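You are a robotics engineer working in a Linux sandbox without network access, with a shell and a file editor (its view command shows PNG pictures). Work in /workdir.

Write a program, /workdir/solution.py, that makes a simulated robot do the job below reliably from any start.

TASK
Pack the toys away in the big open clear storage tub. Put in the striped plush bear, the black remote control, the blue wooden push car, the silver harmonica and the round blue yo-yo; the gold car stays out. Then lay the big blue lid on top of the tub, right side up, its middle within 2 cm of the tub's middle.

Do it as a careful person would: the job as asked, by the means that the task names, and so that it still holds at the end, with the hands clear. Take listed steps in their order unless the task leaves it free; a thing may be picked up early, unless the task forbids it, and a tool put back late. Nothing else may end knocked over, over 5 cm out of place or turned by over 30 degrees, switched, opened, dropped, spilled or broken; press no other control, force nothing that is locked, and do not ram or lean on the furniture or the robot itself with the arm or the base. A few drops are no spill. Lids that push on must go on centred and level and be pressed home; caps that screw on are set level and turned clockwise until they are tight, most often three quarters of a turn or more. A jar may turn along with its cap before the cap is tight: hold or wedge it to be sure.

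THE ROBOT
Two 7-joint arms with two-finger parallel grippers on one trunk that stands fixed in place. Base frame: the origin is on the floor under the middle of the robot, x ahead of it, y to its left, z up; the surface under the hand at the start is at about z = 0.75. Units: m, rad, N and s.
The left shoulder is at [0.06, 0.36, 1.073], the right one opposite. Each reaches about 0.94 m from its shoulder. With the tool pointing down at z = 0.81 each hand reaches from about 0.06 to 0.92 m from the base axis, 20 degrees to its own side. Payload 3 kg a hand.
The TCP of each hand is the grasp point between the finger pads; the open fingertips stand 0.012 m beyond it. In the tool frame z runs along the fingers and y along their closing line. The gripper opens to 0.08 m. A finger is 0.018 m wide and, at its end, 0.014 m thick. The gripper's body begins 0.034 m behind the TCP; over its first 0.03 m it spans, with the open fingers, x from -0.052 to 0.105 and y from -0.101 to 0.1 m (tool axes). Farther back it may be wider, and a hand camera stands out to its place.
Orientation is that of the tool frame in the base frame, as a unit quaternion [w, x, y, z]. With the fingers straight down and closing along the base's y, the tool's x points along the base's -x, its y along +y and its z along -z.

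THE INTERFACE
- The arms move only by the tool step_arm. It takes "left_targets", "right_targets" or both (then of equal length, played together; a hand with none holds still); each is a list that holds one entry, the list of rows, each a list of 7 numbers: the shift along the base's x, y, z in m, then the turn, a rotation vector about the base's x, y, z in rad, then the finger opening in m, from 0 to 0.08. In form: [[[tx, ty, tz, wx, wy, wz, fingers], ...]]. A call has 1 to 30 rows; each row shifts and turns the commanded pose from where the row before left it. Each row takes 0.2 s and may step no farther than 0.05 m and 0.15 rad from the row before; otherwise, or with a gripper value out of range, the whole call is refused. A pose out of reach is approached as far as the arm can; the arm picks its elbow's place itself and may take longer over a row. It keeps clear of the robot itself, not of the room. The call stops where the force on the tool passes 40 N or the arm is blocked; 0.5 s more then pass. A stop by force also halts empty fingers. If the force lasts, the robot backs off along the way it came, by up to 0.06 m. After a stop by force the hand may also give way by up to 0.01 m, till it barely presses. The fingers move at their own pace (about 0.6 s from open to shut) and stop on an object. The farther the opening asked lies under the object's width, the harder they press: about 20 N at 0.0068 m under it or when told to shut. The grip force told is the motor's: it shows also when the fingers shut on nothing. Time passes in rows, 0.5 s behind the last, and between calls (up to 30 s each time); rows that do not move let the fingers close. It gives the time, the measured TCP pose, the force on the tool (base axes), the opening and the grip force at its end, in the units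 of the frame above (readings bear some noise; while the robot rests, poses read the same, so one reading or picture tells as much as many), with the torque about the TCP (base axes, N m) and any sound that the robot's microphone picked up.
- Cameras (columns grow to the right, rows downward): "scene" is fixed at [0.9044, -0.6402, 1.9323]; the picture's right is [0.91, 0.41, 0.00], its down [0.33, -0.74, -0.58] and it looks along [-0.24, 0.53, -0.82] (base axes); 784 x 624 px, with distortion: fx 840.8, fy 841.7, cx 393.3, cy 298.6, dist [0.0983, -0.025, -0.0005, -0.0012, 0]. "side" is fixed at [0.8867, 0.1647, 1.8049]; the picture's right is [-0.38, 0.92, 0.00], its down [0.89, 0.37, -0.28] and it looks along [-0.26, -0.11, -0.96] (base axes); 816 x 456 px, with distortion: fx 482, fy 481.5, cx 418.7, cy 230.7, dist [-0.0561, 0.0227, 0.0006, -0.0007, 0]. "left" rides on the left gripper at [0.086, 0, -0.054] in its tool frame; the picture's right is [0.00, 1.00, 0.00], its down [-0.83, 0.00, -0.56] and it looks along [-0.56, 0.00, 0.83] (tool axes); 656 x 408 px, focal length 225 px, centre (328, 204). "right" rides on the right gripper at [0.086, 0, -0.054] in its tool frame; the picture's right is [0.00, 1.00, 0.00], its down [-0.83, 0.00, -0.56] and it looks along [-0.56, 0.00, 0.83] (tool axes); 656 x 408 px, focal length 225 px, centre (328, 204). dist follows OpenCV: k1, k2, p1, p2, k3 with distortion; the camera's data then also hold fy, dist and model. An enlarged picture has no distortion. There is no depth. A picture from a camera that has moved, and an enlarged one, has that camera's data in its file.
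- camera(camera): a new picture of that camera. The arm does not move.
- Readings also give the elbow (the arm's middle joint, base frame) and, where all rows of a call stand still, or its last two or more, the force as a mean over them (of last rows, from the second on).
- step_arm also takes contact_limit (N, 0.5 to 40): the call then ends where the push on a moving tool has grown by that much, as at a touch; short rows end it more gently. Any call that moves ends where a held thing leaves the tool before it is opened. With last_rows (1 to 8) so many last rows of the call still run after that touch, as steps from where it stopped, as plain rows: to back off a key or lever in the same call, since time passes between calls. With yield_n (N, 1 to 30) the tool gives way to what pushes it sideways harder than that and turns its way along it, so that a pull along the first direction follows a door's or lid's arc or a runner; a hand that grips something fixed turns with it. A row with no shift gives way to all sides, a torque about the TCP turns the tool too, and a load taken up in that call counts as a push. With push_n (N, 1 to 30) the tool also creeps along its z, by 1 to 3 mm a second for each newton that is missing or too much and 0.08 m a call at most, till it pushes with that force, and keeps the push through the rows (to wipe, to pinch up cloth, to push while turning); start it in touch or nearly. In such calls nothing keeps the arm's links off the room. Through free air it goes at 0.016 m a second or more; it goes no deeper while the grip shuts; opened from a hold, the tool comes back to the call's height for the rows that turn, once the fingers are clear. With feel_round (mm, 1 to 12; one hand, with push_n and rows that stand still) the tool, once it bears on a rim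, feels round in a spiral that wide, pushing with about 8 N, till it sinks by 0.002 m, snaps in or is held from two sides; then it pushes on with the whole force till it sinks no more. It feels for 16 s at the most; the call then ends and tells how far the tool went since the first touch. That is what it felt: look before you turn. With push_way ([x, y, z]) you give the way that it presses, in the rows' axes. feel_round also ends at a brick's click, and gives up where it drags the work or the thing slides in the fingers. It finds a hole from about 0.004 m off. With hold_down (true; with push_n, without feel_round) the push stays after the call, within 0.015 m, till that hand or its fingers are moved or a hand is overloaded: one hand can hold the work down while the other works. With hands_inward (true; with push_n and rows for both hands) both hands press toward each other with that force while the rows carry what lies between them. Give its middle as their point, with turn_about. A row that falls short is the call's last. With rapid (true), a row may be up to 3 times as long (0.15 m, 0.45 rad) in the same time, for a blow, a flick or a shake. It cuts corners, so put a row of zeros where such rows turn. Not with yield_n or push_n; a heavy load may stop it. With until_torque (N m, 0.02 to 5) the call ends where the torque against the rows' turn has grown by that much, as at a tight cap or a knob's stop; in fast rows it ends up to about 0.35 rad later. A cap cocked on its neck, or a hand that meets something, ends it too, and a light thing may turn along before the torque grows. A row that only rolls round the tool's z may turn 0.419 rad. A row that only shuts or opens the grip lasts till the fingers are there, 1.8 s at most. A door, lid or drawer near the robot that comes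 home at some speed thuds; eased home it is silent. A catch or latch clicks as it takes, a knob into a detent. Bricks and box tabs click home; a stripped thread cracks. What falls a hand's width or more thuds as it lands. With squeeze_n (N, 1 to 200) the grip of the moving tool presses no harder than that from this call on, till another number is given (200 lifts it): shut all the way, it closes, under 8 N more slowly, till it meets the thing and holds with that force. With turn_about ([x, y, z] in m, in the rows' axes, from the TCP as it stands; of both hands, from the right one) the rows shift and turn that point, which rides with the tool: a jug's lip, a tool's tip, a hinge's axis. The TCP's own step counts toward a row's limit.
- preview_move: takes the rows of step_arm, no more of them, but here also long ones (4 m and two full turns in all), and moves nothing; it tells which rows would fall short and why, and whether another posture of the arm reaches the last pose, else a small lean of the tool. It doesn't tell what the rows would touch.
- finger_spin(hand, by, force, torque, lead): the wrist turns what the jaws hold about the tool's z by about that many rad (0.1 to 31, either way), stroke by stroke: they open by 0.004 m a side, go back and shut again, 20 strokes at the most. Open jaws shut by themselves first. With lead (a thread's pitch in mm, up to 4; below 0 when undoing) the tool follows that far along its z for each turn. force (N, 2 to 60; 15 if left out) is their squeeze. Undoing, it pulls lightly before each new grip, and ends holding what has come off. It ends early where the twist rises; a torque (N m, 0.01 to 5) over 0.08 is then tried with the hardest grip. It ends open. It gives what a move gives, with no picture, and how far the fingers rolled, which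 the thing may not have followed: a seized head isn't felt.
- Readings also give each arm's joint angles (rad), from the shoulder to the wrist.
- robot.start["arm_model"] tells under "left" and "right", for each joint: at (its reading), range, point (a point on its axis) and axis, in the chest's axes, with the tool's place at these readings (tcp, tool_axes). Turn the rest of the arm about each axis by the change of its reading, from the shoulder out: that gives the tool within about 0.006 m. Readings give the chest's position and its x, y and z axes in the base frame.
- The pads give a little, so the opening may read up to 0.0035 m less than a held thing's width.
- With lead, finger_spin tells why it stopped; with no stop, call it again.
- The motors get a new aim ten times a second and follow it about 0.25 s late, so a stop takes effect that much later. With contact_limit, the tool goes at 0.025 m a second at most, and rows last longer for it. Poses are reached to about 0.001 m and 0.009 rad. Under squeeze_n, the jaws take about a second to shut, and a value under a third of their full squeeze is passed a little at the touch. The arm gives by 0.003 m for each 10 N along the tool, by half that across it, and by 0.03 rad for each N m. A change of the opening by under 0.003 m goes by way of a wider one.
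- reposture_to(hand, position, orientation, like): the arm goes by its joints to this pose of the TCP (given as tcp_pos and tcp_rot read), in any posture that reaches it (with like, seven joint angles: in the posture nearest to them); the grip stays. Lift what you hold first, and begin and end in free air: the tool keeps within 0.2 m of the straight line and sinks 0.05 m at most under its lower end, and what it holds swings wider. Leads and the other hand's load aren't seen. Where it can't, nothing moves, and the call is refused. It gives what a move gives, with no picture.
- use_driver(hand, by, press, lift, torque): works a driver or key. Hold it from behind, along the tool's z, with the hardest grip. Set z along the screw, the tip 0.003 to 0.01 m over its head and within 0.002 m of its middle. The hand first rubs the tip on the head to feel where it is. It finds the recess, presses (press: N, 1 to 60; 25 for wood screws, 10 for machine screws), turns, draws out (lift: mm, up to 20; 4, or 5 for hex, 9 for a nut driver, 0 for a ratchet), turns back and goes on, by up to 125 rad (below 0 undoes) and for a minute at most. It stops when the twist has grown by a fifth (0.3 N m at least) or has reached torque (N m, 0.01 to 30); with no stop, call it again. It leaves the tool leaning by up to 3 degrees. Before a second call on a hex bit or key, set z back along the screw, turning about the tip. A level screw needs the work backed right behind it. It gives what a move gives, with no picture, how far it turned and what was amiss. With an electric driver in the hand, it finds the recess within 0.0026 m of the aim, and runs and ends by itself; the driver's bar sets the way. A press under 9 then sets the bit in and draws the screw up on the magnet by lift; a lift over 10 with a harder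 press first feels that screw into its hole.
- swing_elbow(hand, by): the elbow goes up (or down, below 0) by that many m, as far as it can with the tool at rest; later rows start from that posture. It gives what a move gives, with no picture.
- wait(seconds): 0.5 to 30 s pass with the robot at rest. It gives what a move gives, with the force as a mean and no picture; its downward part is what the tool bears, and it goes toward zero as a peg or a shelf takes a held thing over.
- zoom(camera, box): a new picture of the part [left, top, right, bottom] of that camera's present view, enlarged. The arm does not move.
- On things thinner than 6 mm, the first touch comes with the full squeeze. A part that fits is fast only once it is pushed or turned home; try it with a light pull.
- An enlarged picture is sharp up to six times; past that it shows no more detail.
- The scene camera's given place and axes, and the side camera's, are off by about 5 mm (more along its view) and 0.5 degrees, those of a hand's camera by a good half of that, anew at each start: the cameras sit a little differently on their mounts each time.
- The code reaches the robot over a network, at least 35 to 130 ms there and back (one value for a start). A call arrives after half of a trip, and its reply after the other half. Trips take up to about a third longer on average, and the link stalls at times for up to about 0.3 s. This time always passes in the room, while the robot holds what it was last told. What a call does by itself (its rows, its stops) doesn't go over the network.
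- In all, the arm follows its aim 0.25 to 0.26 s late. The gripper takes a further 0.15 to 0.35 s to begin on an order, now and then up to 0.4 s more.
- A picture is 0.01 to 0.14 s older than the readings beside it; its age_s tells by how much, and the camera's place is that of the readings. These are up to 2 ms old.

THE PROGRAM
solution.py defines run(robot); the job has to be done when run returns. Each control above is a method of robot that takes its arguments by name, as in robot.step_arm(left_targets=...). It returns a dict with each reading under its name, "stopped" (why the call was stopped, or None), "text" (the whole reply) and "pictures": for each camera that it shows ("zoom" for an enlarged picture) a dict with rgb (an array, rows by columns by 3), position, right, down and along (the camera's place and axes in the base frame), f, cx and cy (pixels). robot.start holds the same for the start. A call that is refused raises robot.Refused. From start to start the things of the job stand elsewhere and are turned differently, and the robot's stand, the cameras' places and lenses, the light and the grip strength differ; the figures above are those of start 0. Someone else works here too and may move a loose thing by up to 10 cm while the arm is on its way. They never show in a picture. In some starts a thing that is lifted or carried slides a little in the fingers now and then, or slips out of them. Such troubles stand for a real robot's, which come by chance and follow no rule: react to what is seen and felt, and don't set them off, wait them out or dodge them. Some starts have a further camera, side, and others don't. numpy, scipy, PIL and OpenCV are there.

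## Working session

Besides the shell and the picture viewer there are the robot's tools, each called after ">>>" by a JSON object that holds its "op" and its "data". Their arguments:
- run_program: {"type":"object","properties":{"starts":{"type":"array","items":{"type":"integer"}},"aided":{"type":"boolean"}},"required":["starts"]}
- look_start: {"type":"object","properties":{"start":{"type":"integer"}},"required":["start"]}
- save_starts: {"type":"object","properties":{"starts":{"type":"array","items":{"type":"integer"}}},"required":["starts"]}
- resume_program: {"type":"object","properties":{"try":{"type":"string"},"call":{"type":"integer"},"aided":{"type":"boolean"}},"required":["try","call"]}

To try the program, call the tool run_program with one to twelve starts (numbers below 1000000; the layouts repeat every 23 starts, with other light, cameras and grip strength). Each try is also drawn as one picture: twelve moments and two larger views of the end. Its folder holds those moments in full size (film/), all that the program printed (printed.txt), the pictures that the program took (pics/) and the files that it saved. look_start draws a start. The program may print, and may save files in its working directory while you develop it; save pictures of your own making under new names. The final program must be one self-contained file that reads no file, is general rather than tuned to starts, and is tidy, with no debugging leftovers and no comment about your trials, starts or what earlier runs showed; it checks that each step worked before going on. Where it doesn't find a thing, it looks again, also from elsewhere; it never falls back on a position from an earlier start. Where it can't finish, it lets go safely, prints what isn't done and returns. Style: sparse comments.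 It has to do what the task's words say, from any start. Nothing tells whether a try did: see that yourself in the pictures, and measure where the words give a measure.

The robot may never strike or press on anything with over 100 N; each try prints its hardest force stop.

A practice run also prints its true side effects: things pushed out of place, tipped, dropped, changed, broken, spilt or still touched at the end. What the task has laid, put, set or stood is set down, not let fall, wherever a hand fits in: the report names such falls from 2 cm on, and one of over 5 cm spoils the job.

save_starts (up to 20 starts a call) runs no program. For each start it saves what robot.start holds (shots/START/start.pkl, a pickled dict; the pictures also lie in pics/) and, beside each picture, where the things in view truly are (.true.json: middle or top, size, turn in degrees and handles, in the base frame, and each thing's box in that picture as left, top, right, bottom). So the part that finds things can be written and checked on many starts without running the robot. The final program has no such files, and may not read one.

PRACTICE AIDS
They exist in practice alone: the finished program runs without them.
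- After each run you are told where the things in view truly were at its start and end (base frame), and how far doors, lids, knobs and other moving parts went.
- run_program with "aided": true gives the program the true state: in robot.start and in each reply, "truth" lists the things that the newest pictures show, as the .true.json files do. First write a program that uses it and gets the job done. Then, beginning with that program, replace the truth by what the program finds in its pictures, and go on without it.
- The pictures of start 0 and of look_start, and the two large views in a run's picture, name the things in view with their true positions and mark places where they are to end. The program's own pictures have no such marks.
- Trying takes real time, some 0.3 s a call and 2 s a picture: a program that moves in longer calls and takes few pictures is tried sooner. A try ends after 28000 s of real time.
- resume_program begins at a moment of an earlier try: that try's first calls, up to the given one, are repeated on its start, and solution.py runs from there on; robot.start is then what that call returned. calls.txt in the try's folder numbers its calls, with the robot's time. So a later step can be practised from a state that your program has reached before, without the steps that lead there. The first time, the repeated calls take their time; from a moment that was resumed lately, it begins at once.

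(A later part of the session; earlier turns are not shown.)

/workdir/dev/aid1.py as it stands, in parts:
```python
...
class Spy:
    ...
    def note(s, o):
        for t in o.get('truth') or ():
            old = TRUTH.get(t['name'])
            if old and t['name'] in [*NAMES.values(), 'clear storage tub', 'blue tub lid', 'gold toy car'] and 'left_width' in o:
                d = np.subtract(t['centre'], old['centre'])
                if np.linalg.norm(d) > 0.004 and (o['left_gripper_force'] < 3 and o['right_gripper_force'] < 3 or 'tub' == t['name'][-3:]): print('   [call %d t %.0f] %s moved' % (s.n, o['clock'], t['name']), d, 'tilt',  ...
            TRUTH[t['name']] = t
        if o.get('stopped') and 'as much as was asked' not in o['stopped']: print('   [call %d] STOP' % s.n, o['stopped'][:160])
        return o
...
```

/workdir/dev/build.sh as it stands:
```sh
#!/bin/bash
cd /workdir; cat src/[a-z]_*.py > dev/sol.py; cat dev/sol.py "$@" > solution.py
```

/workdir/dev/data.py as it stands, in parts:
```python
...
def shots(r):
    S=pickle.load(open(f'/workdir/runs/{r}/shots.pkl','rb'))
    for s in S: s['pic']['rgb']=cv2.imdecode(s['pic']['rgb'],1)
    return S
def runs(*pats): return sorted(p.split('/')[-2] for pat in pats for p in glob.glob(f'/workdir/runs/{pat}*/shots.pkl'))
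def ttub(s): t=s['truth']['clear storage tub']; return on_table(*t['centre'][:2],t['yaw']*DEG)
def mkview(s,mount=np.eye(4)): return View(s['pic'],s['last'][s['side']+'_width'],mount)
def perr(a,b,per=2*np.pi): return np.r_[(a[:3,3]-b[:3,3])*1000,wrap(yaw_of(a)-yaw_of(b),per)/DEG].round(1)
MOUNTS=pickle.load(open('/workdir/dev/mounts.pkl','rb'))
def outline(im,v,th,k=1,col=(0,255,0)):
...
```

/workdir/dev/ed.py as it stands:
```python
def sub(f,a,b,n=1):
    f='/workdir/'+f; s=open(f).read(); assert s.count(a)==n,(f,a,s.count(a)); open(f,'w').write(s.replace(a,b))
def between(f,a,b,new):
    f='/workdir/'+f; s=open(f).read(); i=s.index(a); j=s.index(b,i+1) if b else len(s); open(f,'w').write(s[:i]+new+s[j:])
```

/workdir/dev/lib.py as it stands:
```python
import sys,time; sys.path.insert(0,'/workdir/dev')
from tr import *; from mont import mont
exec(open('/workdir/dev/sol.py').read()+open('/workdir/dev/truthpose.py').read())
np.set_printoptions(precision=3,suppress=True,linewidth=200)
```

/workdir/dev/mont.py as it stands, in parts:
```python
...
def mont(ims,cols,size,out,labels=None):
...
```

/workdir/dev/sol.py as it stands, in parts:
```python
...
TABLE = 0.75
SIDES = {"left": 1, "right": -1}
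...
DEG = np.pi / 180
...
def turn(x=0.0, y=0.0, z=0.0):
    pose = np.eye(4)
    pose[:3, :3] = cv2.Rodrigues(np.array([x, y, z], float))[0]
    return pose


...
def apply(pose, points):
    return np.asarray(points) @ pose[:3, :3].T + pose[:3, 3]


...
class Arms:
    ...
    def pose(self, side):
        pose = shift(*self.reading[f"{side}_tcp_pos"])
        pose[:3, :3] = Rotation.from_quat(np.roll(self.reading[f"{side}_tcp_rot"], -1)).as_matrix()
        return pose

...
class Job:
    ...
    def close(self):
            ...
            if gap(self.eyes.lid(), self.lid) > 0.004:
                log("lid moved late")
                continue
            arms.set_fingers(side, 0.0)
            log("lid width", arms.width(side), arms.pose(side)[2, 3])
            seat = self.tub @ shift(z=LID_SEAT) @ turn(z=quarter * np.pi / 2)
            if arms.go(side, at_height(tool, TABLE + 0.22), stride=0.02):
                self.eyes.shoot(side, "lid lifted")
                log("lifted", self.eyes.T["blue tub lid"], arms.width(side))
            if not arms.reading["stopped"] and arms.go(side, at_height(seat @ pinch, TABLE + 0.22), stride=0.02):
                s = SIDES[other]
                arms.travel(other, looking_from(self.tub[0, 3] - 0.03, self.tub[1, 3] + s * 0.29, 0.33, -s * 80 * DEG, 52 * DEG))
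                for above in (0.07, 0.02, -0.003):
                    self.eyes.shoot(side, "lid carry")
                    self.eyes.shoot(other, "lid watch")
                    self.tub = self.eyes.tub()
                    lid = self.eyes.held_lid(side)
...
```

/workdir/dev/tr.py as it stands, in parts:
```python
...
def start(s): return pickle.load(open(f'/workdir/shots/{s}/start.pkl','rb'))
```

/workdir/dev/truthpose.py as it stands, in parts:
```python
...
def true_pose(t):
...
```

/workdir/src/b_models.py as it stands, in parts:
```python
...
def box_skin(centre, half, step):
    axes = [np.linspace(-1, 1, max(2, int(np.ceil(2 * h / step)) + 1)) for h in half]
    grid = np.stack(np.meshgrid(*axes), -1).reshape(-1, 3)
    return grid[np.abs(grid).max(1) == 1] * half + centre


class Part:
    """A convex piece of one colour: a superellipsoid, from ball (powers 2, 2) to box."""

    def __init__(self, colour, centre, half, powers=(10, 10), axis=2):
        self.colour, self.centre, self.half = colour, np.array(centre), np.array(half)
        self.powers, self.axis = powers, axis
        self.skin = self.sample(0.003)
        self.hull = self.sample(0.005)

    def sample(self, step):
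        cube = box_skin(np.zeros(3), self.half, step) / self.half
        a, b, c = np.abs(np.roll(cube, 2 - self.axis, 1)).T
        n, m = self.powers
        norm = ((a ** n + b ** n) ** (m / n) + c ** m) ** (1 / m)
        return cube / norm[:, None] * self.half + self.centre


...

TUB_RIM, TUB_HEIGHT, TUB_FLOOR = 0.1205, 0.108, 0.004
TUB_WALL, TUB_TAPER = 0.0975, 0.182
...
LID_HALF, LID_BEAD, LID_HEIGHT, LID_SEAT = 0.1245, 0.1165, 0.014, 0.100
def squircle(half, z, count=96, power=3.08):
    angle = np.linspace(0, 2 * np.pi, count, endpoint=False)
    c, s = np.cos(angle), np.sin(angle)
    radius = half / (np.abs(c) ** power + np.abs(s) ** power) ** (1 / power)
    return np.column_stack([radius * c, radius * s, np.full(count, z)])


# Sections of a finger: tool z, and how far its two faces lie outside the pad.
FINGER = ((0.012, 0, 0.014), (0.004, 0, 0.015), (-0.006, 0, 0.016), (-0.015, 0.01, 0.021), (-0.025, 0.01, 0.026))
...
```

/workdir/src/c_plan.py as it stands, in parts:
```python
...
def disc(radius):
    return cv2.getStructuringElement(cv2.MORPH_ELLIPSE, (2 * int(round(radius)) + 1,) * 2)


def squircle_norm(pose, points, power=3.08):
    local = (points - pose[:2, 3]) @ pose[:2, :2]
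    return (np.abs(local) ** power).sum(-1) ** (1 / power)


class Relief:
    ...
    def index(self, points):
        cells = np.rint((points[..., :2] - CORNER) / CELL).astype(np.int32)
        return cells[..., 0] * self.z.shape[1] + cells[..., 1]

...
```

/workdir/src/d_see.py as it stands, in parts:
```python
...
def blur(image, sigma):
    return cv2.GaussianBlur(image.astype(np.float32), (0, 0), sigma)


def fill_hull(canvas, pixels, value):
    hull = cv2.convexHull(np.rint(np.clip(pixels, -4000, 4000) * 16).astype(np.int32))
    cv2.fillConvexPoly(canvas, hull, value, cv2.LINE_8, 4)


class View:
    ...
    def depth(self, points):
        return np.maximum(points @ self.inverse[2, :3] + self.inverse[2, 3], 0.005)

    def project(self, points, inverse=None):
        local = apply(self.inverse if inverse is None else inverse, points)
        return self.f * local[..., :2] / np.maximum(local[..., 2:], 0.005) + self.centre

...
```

View /workdir/v/a.png

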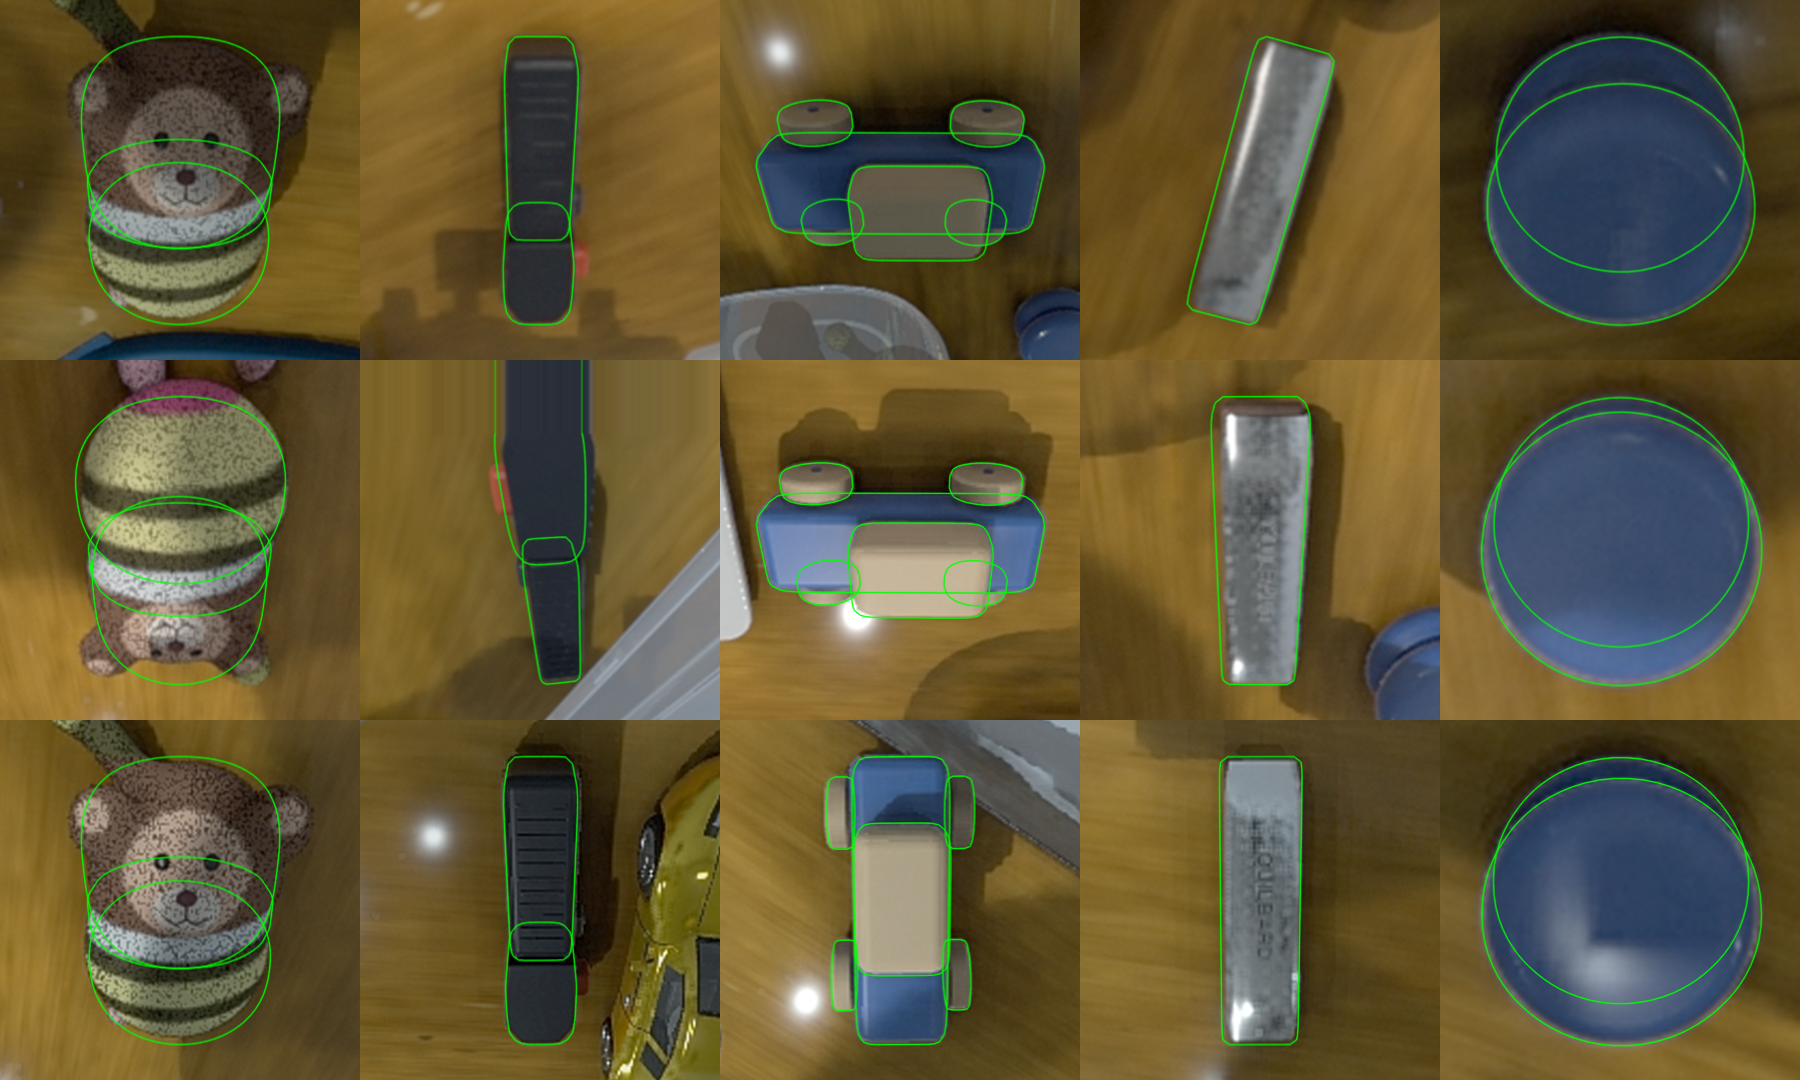

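```bash
cd /workdir; python3 - <<'E'
import sys; sys.path.insert(0,'/workdir/dev')
from ed import *
between('src/b_models.py','class Part:','TUB_RIM, TUB_HEIGHT','''def block(centre, half, powers=(10, 10), axis=2):
    """Points on a superellipsoid, which ranges from a ball (powers 2, 2) over a drum to a box."""
    cube = box_skin(np.zeros(3), half, 0.003) / half
    a, b, c = np.abs(np.roll(cube, 2 - axis, 1)).T
    n, m = powers
    return cube / (((a ** n + b ** n) ** (m / n) + c ** m) ** (1 / m))[:, None] * half + centre


class Part:
    """A convex piece of one colour."""

    def __init__(self, colour, skin):
        self.colour, self.skin = colour, skin
        self.low, self.high = skin.min(0), skin.max(0)
        ways = box_skin(np.zeros(3), np.ones(3), 0.2)
        self.hull = skin[np.unique((skin @ ways.T).argmax(0))]


@dataclass(frozen=True)
class Grip:
    """Where the TCP goes on a thing, the width there and the closing line's turn. Only a firm grip carries."""
    x: float
    z: float
    width: float
    angle: float = 0.0
    y: float = 0.0
    firm: bool = True


def underside(points, cell):
    points = points[np.argsort(points[:, 2])]
    return points[np.unique(np.round(points[:, :2] / cell), axis=0, return_index=True)[1]]


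class Shape:
    """A thing in one way of lying: x along it, the origin under its middle. The first part bears the others."""

    def __init__(self, pieces, grips=(), roll=0):
        skins = [apply(turn(x=roll * DEG), skin) for _, skin in pieces]
        low, high = np.vstack(skins).min(0), np.vstack(skins).max(0)
        origin = (0, (low[1] + high[1]) / 2, low[2])
        self.parts = [Part(colour, skin - origin) for (colour, _), skin in zip(pieces, skins)]
        self.grips = grips
        self.skin = np.vstack([part.skin for part in self.parts])
        self.hull = np.vstack([part.hull for part in self.parts])
        self.height = high[2] - low[2]
        self.middle = np.array([0, 0, self.height / 2])
        self.sole = underside(self.skin, 0.005)


@dataclass(eq=False)
class Toy:
    """The first shape is the usual one. The berth is along and across the tub, with the bear's wall below 0."""
    name: str
    shapes: list
    berth: tuple
    soft: bool = False
    round: bool = False


def bear_shapes():
    body = block((0.001, 0, 0.033), (0.052, 0.0355, 0.033), (2, 3), 0)
    bands = (("white", -0.009, 0.005), ("fur", -0.06, -0.007), ("wool", 0.003, 0.06))
    pieces = [(colour, body[(body[:, 0] > start) & (body[:, 0] < end)]) for colour, start, end in bands]
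    return [Shape(pieces, [Grip(0.0, 0.038, 0.066)] + [Grip(x, 0.038, 0.066, firm=False) for x in (-0.025, 0.025)])]


def remote_shapes():
    """Its keys are on a flank of its head, so only the handle is gripped."""
    pieces = [("black", block((-0.037, 0, 0.0155), (0.023, 0.0145, 0.0155), (4, 20))),
              ("black", block((0.022, 0, 0.0155), (0.037, 0.012, 0.014))),
              ("orange", block((-0.031, -0.0155, 0.017), (0.008, 0.002, 0.007)))]
    return [Shape(pieces, [Grip(0.024, 0.022, width), Grip(0.046, 0.022, width, firm=False)], roll)
            for roll, width in ((0, 0.024), (180, 0.024), (90, 0.029), (-90, 0.029))]


def car_shapes():
    pieces = [("blue", block((0, 0, 0.024), (0.0625, 0.02, 0.015))),
              ("tan", block((-0.009, 0, 0.0505), (0.0285, 0.018, 0.0115), (8, 8)))]
    pieces += [("tan", block((x, y, 0.016), (0.016, 0.005, 0.016), (2, 10), 1))
               for x, y in product((-0.038, 0.038), (-0.026, 0.026))]
    upright = [Grip(-0.002, 0.054, 0.037), Grip(-0.009, 0.055, 0.057, np.pi / 2)]
    upright += [Grip(-0.009, 0.058, 0.057, np.pi / 2, y, False) for y in (-0.018, -0.009, 0.009, 0.018)]
    upright += [Grip(x, 0.058, 0.037, firm=False) for x in (-0.03, 0.013)]
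    upright += [Grip(x, 0.032, 0.062, firm=False) for x in (-0.044, 0.044)]
    shapes = [Shape(pieces, upright)]
    for s in (1, -1):
        ends = [Grip(x, 0.046, 0.039, y=s * 0.0115, firm=False) for x in (-0.05, 0.042)]
        shapes.append(Shape(pieces, [Grip(0.0, 0.042, 0.053, y=-s * 0.0045)] + ends, s * 90))
    ends = [Grip(x, 0.048, 0.062, firm=False) for x in (-0.04, 0.04)]
    return shapes + [Shape(pieces, [Grip(0.0, 0.044, 0.04)] + ends, 180)]


def harmonica_shapes():
    pieces = [("steel", block((0, 0, 0.0105), (0.051, 0.014, 0.0105), (20, 10)))]
    return [Shape(pieces, [Grip(0.0, z, width)] + [Grip(x, z + 0.001, width, firm=False) for x in (-0.034, 0.034)], roll)
            for roll, z, width in ((0, 0.018, 0.028), (90, 0.021, 0.022))]


def yoyo_shapes():
    pieces = [("blue", block((0, 0, z), (0.0275, 0.0275, 0.0085), (2, 3))) for z in (0.0085, 0.0275)]
    flat = [Grip(0.0, 0.029, 0.055), Grip(0.009, 0.029, 0.055, firm=False), Grip(0.016, 0.03, 0.055, firm=False)]
    on_edge = [Grip(0.0, 0.036, 0.036)] + [Grip(x, 0.036, 0.036, firm=False) for x in (-0.014, 0.014)]
    return [Shape(pieces, flat), Shape(pieces, on_edge, 90)]


BEAR = Toy("plush bear", bear_shapes(), (0.0, -0.062), soft=True)
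REMOTE = Toy("remote control", remote_shapes(), (-0.034, 0.006))
CAR = Toy("push car", car_shapes(), (-0.014, 0.057))
HARMONICA = Toy("harmonica", harmonica_shapes(), (-0.036, 0.006))
YOYO = Toy("yo-yo", yoyo_shapes(), (0.058, -0.006), round=True)
TOYS = (BEAR, REMOTE, CAR, HARMONICA, YOYO)

''')
sub('src/b_models.py','''# Sections of a finger''','''TUB = Shape([("milky", np.vstack([squircle(0.099, 0), squircle(0.123, TUB_HEIGHT)]))])
LID = Shape([("azure", np.vstack([squircle(LID_HALF, 0), squircle(LID_HALF, 0.01), squircle(0.121, LID_HEIGHT)]))])

# Sections of a finger''')
open('/workdir/src/d_see.py','a').write('''

# ---------------------------------------------------------------- finding toys and lid

def back_to_front(shape, eye):
    main = shape.parts[0]

    def nearness(part):
        if part is main:
            return 0, 0
        gaps = np.r_[part.low - main.high, main.low - part.high]
        facing = np.r_[eye - main.high, main.low - eye][gaps.argmax()]
        return np.sign(facing), -np.linalg.norm((part.low + part.high) / 2 - eye)

    return sorted(shape.parts, key=nearness)
''')
E
dev/build.sh; cat > dev/labels.py <<'E'
import sys; sys.path.insert(0,'/workdir/dev')
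from data import *
CL=['wood','milky','azure','blue','tan','black','orange','steel','fur','white','wool']
def labels(v,s):
    L=np.zeros(v.clear.shape,np.uint8); T=s['truth']; eye=v.pose[:3,3]; tub=ttub(s)
    def fh(P,k):
        if v.depth(P).min()>.02: fill_hull(L,v.project(P),k); return True
        P=P[v.depth(P)>.01]
        if len(P)>3: fill_hull(L,v.project(P),0)
    gy=T['gold toy car']['centre'][1]
    for x in np.arange(.36,.76,.02):
        for y in np.arange(gy+.1,.3,.02): fh(box_skin((x,y,TABLE),(.0105,.0105,0),1),1)
    tm=np.zeros_like(L); fill_hull(tm,v.project(apply(tub,TUB.skin)),1); om=np.zeros_like(L); fill_hull(om,v.project(apply(tub,squircle(.114,.108))),1)
    if T['blue tub lid']['centre'][2]<.76: fh(apply(true_pose(T['blue tub lid']),LID.skin),3)
    inside=[t for t in TOYS if squircle_norm(tub,np.array(T[NAMES[t]]['centre'][:2]))<.1]
    for grp in ([t for t in TOYS if t not in inside],None,inside):
        if grp is None: L[(tm>0)&(L!=1)]=0; L[(tm>0)&(L==1)]=2; continue
        for toy in sorted(grp,key=lambda t:-np.linalg.norm(T[NAMES[t]]['centre']-eye)):
            t=T[NAMES[toy]]; P=true_pose(t)
            for p in back_to_front(toy.shapes[0],apply(np.linalg.inv(P),eye)): fh(apply(P,p.hull),0 if t.get('tilt',0)>8 or (toy is BEAR and grp is inside) else CL.index(p.colour)+1)
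    L[(tm>0)&(om==0)&(L!=2)]=0; L[v.clear==0]=0
    L[cv2.dilate(L,disc(2))!=cv2.erode(L,disc(2))]=0
    return L
if __name__=='__main__':
    out=[]; rng=np.random.default_rng(0)
    for r in runs('011','008'):
        for i,s in enumerate(shots(r)):
            if s['tag'].split()[0] not in('survey','hover','down','inspect') or s['truth']['blue tub lid']['centre'][2]>.8: continue
            v=mkview(s,MOUNTS[r,s['side']]); L=labels(v,s); B=blur(v.rgb,.8)
            d={c:(lambda p:p[rng.permutation(len(p))[:300]])(B[L==k+1]) for k,c in enumerate(CL)}
            out.append((r,s['side'],s['tag'],d))
    pickle.dump(out,open('dev/px.pkl','wb'))
E
python3 dev/labels.py; cat > /tmp/t6.py <<'E'
import pickle,numpy as np,cv2,sys
sys.path.insert(0,'/workdir/dev'); from mont import mont
np.set_printoptions(precision=2,suppress=True,linewidth=200)
D=pickle.load(open('dev/px.pkl','rb'))
def feat(p): l=np.log(p+4); return np.c_[l[:,0]-l[:,1],l[:,2]-l[:,1],l[:,1]]
cams=sorted({d[:2] for d in D})
for c in cams:
    g=lambda k:np.median(feat(np.vstack([d[3][k] for d in D if d[:2]==c])),0)
    print(c[0][-2:],c[1][0],g('wood'),g('azure'),g('black'),g('blue'),np.array([np.percentile(d[3]['wood'][:,1],80) for d in D if d[:2]==c and len(d[3]['wood'])>50][:9]).round())
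ims=[];lab=[]
for k in D[0][3]:
    F=feat(np.vstack([d[3][k] for d in D]))
    for a,b,ra,rb in((1,0,(-2.2,1.2),(-2.2,1.5)),(1,2,(-2.2,1.2),(2,5.7))):
        H=np.histogram2d(F[:,b],F[:,a],120,[rb,ra])[0][::-1]; im=cv2.applyColorMap((255*np.log1p(H)/np.log1p(H.max())).astype(np.uint8),cv2.COLORMAP_INFERNO)[...,::-1].copy(); im[:,int(2.2/3.4*120)]//=2; im[:,int(2.2/3.4*120)]+=60; ims.append(im); lab.append(k)
mont(ims[::2]+ims[1::2],11,(170,170),'v/a.png',lab[::2]*2)
E
python3 /tmp/t6.py
```

```text
Traceback (most recent call last):
  File "/workdir/dev/labels.py", line 29, in <module>
    v=mkview(s,MOUNTS[r,s['side']]); L=labels(v,s); B=blur(v.rgb,.8)
                                       ~~~~~~^^^^^
  File "/workdir/dev/labels.py", line 10, in labels
    gy=T['gold toy car']['centre'][1]
       ~^^^^^^^^^^^^^^^^
KeyError: 'gold toy car'
Traceback (most recent call last):
  File "/tmp/t6.py", line 4, in <module>
    D=pickle.load(open('dev/px.pkl','rb'))
                  ~~~~^^^^^^^^^^^^^^^^^^^
FileNotFoundError: [Errno 2] No such file or directory: 'dev/px.pkl'
```

View /workdir/v/a.png

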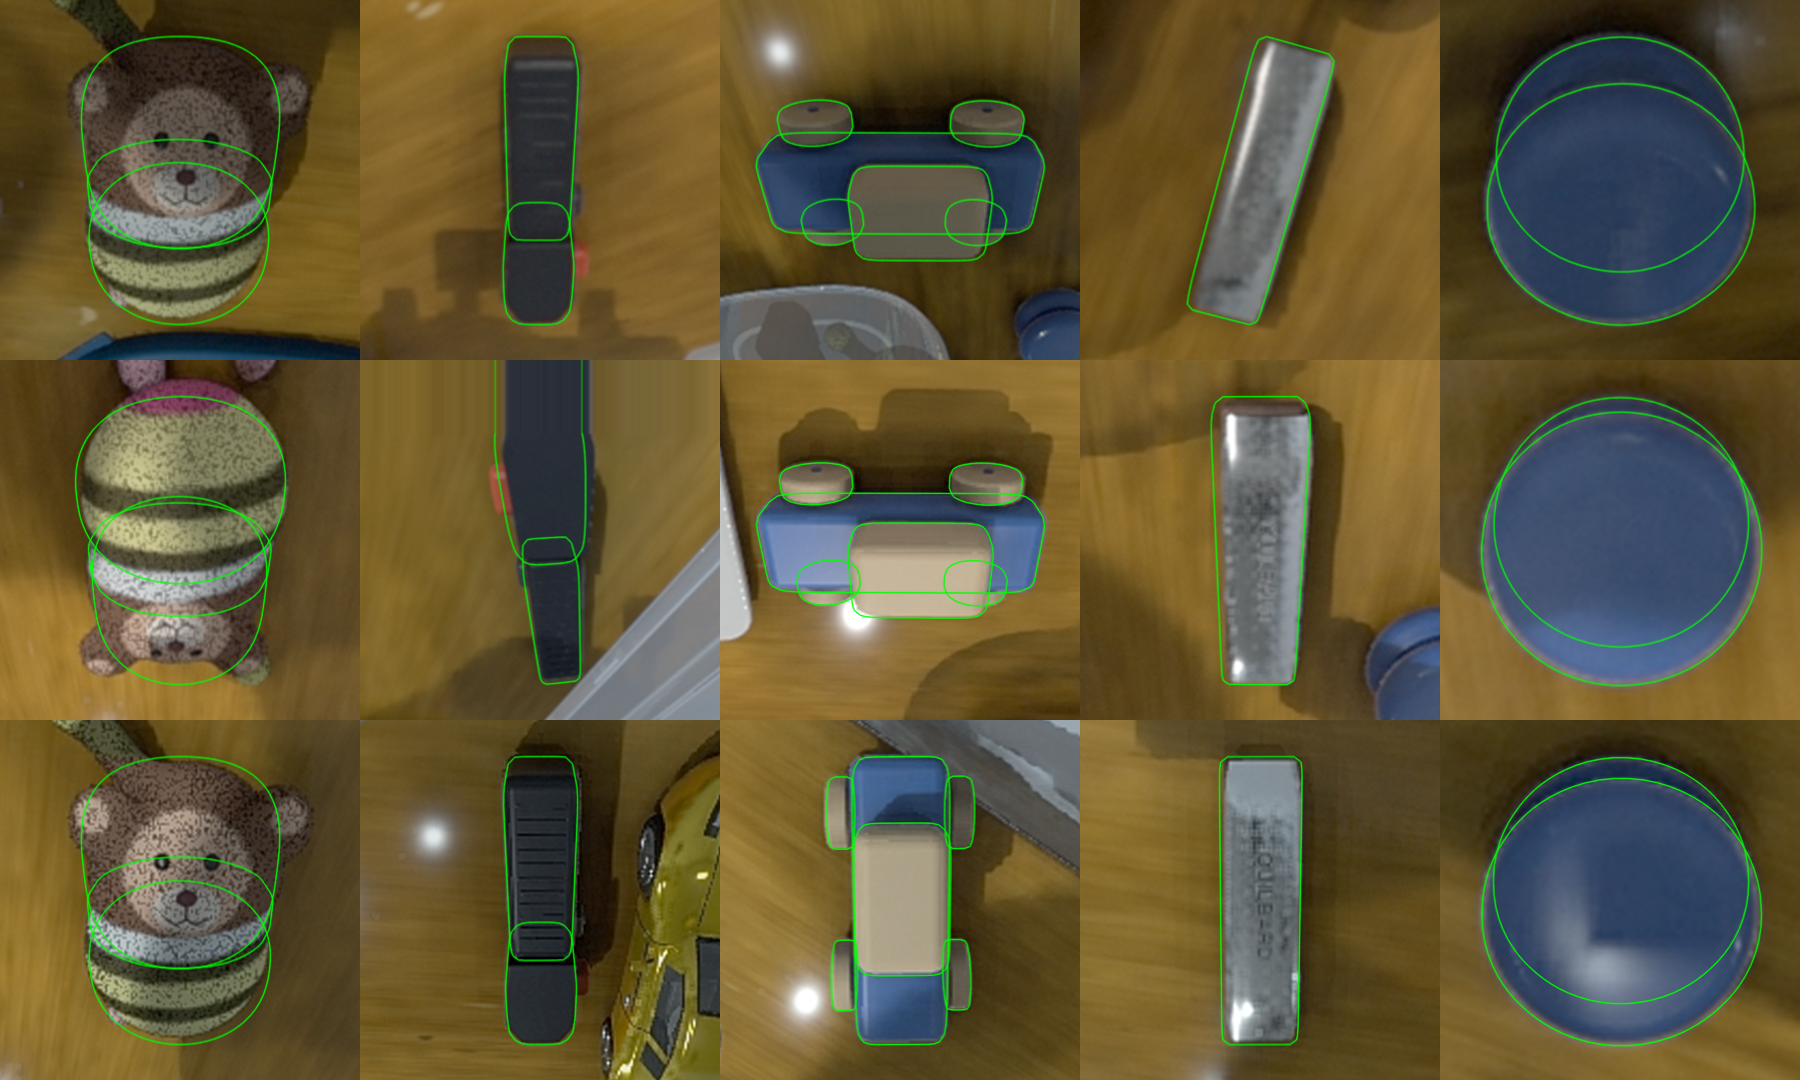

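```bash
cd /workdir; sed -i "s/gy=T\['gold toy car'\]\['centre'\]\[1\]/gy=T['gold toy car']['centre'][1] if 'gold toy car' in T else -.28/" dev/labels.py; rm v/a.png; python3 dev/labels.py && python3 /tmp/t6.py
```

```text
t0 l [ 0.34 -1.08  3.83] [-1.1   0.46  4.14] [-0.03  0.07  2.84] [-0.4   0.51  3.89] [74. 77. 77. 41. 37. 71. 75. 51. 72.]
t0 r [ 0.32 -1.09  4.24] [-0.76  0.41  4.19] [-0.11  0.11  2.86] [-0.37  0.48  3.67] [65. 77. 74. 77. 67. 73. 79. 85. 80.]
16 l [ 0.28 -1.11  4.06] [-1.12  0.5   4.01] [-0.08  0.11  2.41] [-0.5   0.57  3.52] [63. 56. 66. 71. 48. 70. 66. 60. 78.]
16 r [ 0.29 -0.98  4.12] [-0.78  0.47  4.07] [-0.15  0.2   2.91] [-0.41  0.54  3.73] [69. 66. 60. 74. 80. 60. 62. 71. 65.]
47 l [ 0.29 -0.94  3.95] [-1.05  0.51  4.14] [-0.02  0.11  3.04] [-0.41  0.55  3.68] [71. 46. 71. 68. 53. 64. 70. 82. 60.]
47 r [ 0.41 -1.09  4.15] [-0.56  0.37  4.22] [0.01 0.06 3.13] [-0.24  0.43  3.84] [72. 69. 72. 78. 70. 74. 52. 42. 65.]
48 l [ 0.32 -1.11  3.67] [-1.09  0.46  3.91] [-0.04  0.07  2.41] [-0.44  0.52  3.46] [56. 51. 57. 50. 37. 58. 49. 39. 61.]
48 r [ 0.4  -1.19  4.07] [-0.79  0.39  4.07] [-0.02  0.05  3.11] [-0.28  0.44  3.9 ] [69. 66. 67. 78. 70. 64. 63. 66. 64.]
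49 l [ 0.28 -1.13  3.92] [-1.08  0.47  4.06] [-0.17  0.15  2.68] [-0.49  0.54  3.88] [71. 79. 78. 65. 53. 69. 44. 32. 70.]
49 r [ 0.36 -1.05  4.34] [-0.76  0.41  4.2 ] [ 0.08 -0.01  3.27] [-0.26  0.43  3.75] [80. 78. 79. 80. 69. 77. 82. 84. 87.]
53 l [ 0.32 -1.19  3.96] [-1.03  0.42  4.15] [-0.01  0.02  2.96] [-0.43  0.48  3.63] [71. 56. 71. 45. 42. 64. 82. 64. 79.]
53 r [ 0.34 -1.19  4.25] [-0.93  0.39  4.07] [-0.05  0.02  3.07] [-0.35  0.43  3.76] [79. 79. 67. 77. 79. 71. 79. 78. 66.]
56 l [ 0.31 -1.05  3.92] [-1.06  0.43  4.17] [-0.06  0.05  2.9 ] [-0.43  0.49  3.82] [71. 74. 69. 47. 59. 80. 76. 71. 76.]
56 r [ 0.32 -1.17  4.22] [-0.78  0.42  4.15] [-0.12  0.12  3.1 ] [-0.34  0.45  3.69] [68. 78. 72. 73. 72. 73.]
58 l [ 0.36 -1.08  4.07] [-0.95  0.44  4.18] [-0.05  0.1   3.3 ] [-0.36  0.49  4.04] [77. 87. 86. 49. 49. 73. 68. 78. 86.]
58 r [ 0.3  -1.03  4.17] [-0.88  0.48  4.23] [-0.13  0.17  3.17] [-0.33  0.48  3.97] [71. 85. 86. 70. 61.]
61 l [ 0.34 -1.16  3.85] [-1.1   0.41  4.18] [-0.06  0.    3.06] [-0.39  0.45  3.6 ] [76. 81. 75. 86. 68. 82. 45. 34. 37.]
61 r [ 0.34 -1.05  4.4 ] [-0.73  0.37  4.35] [-0.06  0.02  3.38] [-0.37  0.44  4.03] [ 82.  89.  96.  93.  86.  88. 105. 101.  86.]
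64 l [ 0.29 -0.98  4.02] [-1.03  0.46  4.23] [-0.08  0.08  3.  ] [-0.4   0.5   3.83] [73. 68. 74. 69. 77. 74. 45. 69. 79.]
64 r [ 0.29 -0.9   4.14] [-0.67  0.41  4.1 ] [-0.13  0.12  2.91] [-0.38  0.5   3.45] [61. 68. 50. 63. 77. 64. 69. 68. 71.]
```

View /workdir/v/a.png

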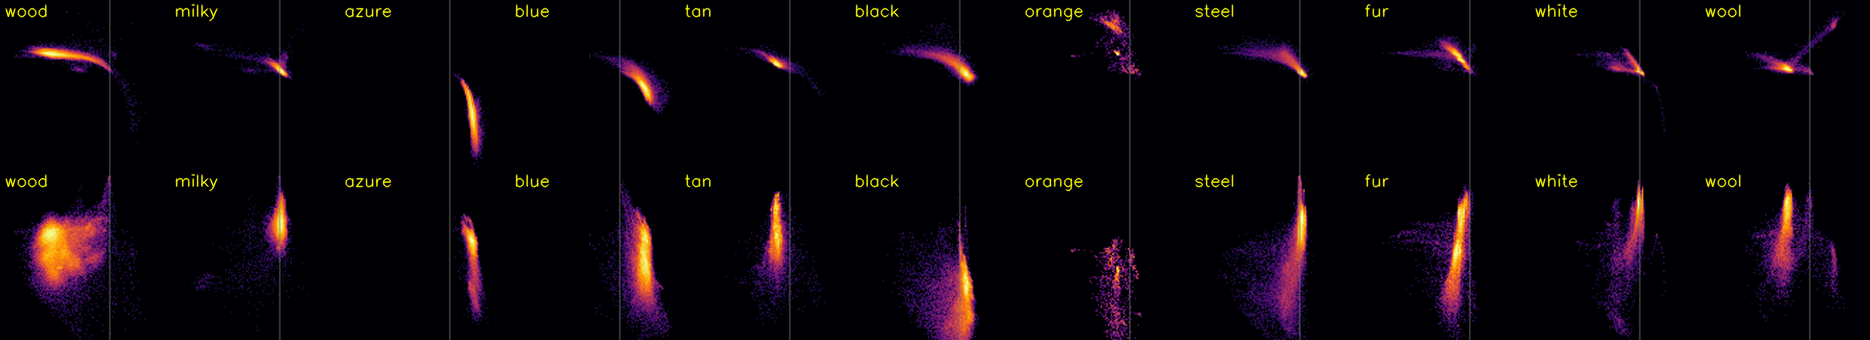

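```bash
cd /workdir; cat > /tmp/t7.py <<'E'
import sys; sys.path.insert(0,'/workdir/dev')
from data import *
W=[]
for s in range(40):
    P=start(s)['pictures']
    for h in SIDES:
        l=np.log(blur(P[h]['rgb'],.8)+4); u,v,L=l[...,0]-l[...,1],l[...,2]-l[...,1],l[...,1]; m=(v<-.7)&(u>.15)&(u<.6)
        W.append([np.median(u[m]),np.median(v[m]),np.percentile(L[m],75),np.std((l-np.log(P[h]['rgb']+4.))[m][:,1])])
print(np.percentile(W,[0,5,50,95,100],axis=0))
# bear bands along x
rows=[]
for r in runs('011'):
    S=shots(r); s=[s for s in S if s['tag']=='hover plush bear'][0]; v=mkview(s,MOUNTS[r,s['side']]); P=true_pose(s['truth'][NAMES[BEAR]])
    x=np.arange(-.05,.051,.0002); a=np.linspace(-.8,.8,50); rad=(1-abs((x-.001)/.052)**3)**(1/3)
    G=np.stack([x[None]+0*a[:,None],.0355*rad*np.sin(a)[:,None],.033+.033*rad*np.cos(a)[:,None]],-1)
    im=sample(v.rgb,v.project(apply(P,G))); im[:6,::50]=(0,255,0); im[:12,250]=(255,0,0); rows.append((255*(im/255)**.6).astype(np.uint8))
cv2.imwrite('v/a.png',np.vstack(rows)[...,::-1])
E
python3 /tmp/t7.py
```

```text
[[ 0.249 -1.275  4.125  0.014]
 [ 0.275 -1.183  4.198  0.016]
 [ 0.313 -1.102  4.35   0.028]
 [ 0.365 -1.027  4.541  0.055]
 [ 0.499 -0.996  4.599  0.071]]
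```

View /workdir/v/a.png

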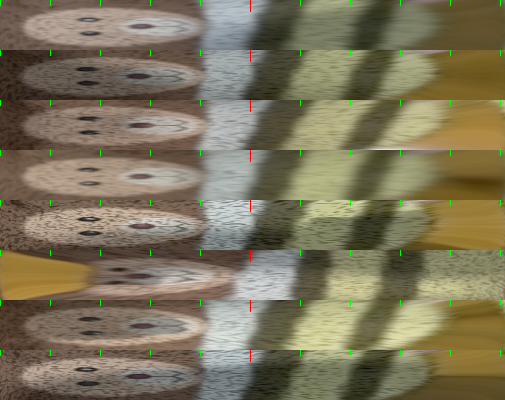

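```bash
cd /workdir; python3 - <<'E'
import sys; sys.path.insert(0,'/workdir/dev')
from ed import *
between('src/b_models.py','    body = block((0.001','    return [Shape(pieces, [Grip(0.0, 0.038','''    body = block((0.002, 0, 0.0315), (0.052, 0.035, 0.0315), (2, 3), 0)
    pieces = []
    for colour, start, end in (("white", -0.0065, 0.005), ("fur", -1, -0.0065), ("wool", 0.005, 1)):
        band = body[(body[:, 0] > start - 0.003) & (body[:, 0] < end + 0.003)]
        pieces.append((colour, np.clip(band, (start, -1, -1), (end, 1, 1))))
''')
E
dev/build.sh; python3 dev/labels.py; cat > dev/gmm.py <<'E'
import pickle,numpy as np
np.set_printoptions(precision=2,suppress=True,linewidth=200)
D=pickle.load(open('dev/px.pkl','rb'))
def feat(p): l=np.log(p+4); return np.c_[l[:,0]-l[:,1],l[:,2]-l[:,1],l[:,1]]
off={}
for c in {d[:2] for d in D}:
    F=feat(np.vstack([d[3]['wood'] for d in D if d[:2]==c])); F=F[F[:,1]<-.7]; w=np.median(F[:,0])-.32; off[c]=np.array([w,-.7*w,np.percentile(F[:,2],75)])
for k in D[0][3]:
    F=np.vstack([feat(d[3][k])-off[d[:2]] for d in D])
    for K in (1,2,3) if k in('wood','steel') else (1,2):
        o=np.argsort(F[:,1 if k=='wood' else 2]); m=np.array([np.median(F[p],0) for p in np.array_split(o,K)]); s=np.tile([.08,.12,.4],(K,1)); w=np.ones(K+1)/(K+1)
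        for it in range(60):
            p=np.c_[np.exp(-.5*(((F[:,None]-m)/s)**2).sum(2))/s.prod(1)/15.7,np.full(len(F),.3)]*w; p/=p.sum(1,keepdims=True); w=p.mean(0); w[-1]=max(w[-1],.1)
            q=p[:,:K]; m=q.T@F/q.sum(0)[:,None]; s=np.sqrt(q.T@F**2/q.sum(0)[:,None]-m**2+1e-5)
        print(k.ljust(6),' | '.join('%.2f %s %s'%(a,b,c) for a,b,c in zip(w,m,s)))
E
python3 dev/gmm.py
```

```text
wood   0.88 [ 0.31 -1.07 -0.25] [0.03 0.21 0.31]
wood   0.65 [ 0.32 -1.16 -0.23] [0.02 0.14 0.3 ] | 0.27 [ 0.27 -0.76 -0.29] [0.03 0.21 0.33]
wood   0.49 [ 0.33 -1.2  -0.21] [0.02 0.12 0.29] | 0.34 [ 0.3  -0.94 -0.31] [0.02 0.15 0.31] | 0.11 [ 0.24 -0.52 -0.2 ] [0.03 0.15 0.34]
milky  0.95 [-0.04  0.02  0.26] [0.05 0.05 0.2 ]
milky  0.32 [ 0.01 -0.04  0.17] [0.04 0.05 0.17] | 0.65 [-0.06  0.04  0.3 ] [0.03 0.03 0.19]
azure  0.81 [-0.97  0.44 -0.15] [0.27 0.04 0.15]
azure  0.45 [-1.18  0.47 -0.42] [0.21 0.03 0.38] | 0.49 [-0.8   0.42 -0.08] [0.2  0.04 0.12]
blue   0.90 [-0.41  0.49 -0.51] [0.12 0.07 0.38]
blue   0.39 [-0.31  0.44 -0.52] [0.08 0.05 0.41] | 0.52 [-0.49  0.53 -0.49] [0.09 0.04 0.36]
tan    0.95 [ 0.11 -0.26  0.11] [0.03 0.05 0.36]
tan    0.20 [ 0.16 -0.32 -0.15] [0.02 0.04 0.3 ] | 0.75 [ 0.1  -0.25  0.18] [0.02 0.04 0.35]
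black  0.69 [-0.11  0.12 -1.25] [0.06 0.06 0.41]
black  0.27 [ 0.09 -0.06 -1.7 ] [0.09 0.11 0.49] | 0.64 [-0.12  0.13 -1.22] [0.05 0.05 0.4 ]
orange 0.36 [ 0.94 -0.33 -0.98] [0.08 0.1  0.59]
orange 0.17 [ 0.97 -0.25 -1.74] [0.11 0.06 0.36] | 0.21 [ 0.93 -0.37 -0.55] [0.06 0.08 0.23]
steel  0.71 [-0.1   0.04  0.2 ] [0.03 0.03 0.25]
steel  0.17 [ 0.02 -0.05 -0.27] [0.06 0.06 0.56] | 0.67 [-0.1   0.05  0.21] [0.02 0.03 0.23]
steel  0.16 [ 0.19 -0.22 -0.97] [0.09 0.11 0.47] | 0.18 [-0.03 -0.01  0.04] [0.04 0.03 0.48] | 0.60 [-0.11  0.05  0.22] [0.02 0.03 0.22]
fur    0.88 [ 0.24 -0.21 -0.18] [0.1  0.08 0.54]
fur    0.45 [ 0.33 -0.27 -0.6 ] [0.04 0.05 0.34] | 0.46 [ 0.15 -0.14  0.28] [0.07 0.05 0.34]
white  0.72 [-0.07  0.01  0.62] [0.02 0.03 0.22]
white  0.26 [ 0.01 -0.2  -0.74] [0.05 0.16 0.82] | 0.70 [-0.07  0.01  0.63] [0.02 0.03 0.21]
wool   0.84 [-0.01 -0.46  0.26] [0.02 0.06 0.46]
wool   0.39 [ 0.01 -0.51 -0.25] [0.03 0.1  0.39] | 0.52 [-0.01 -0.44  0.54] [0.01 0.04 0.21]
```

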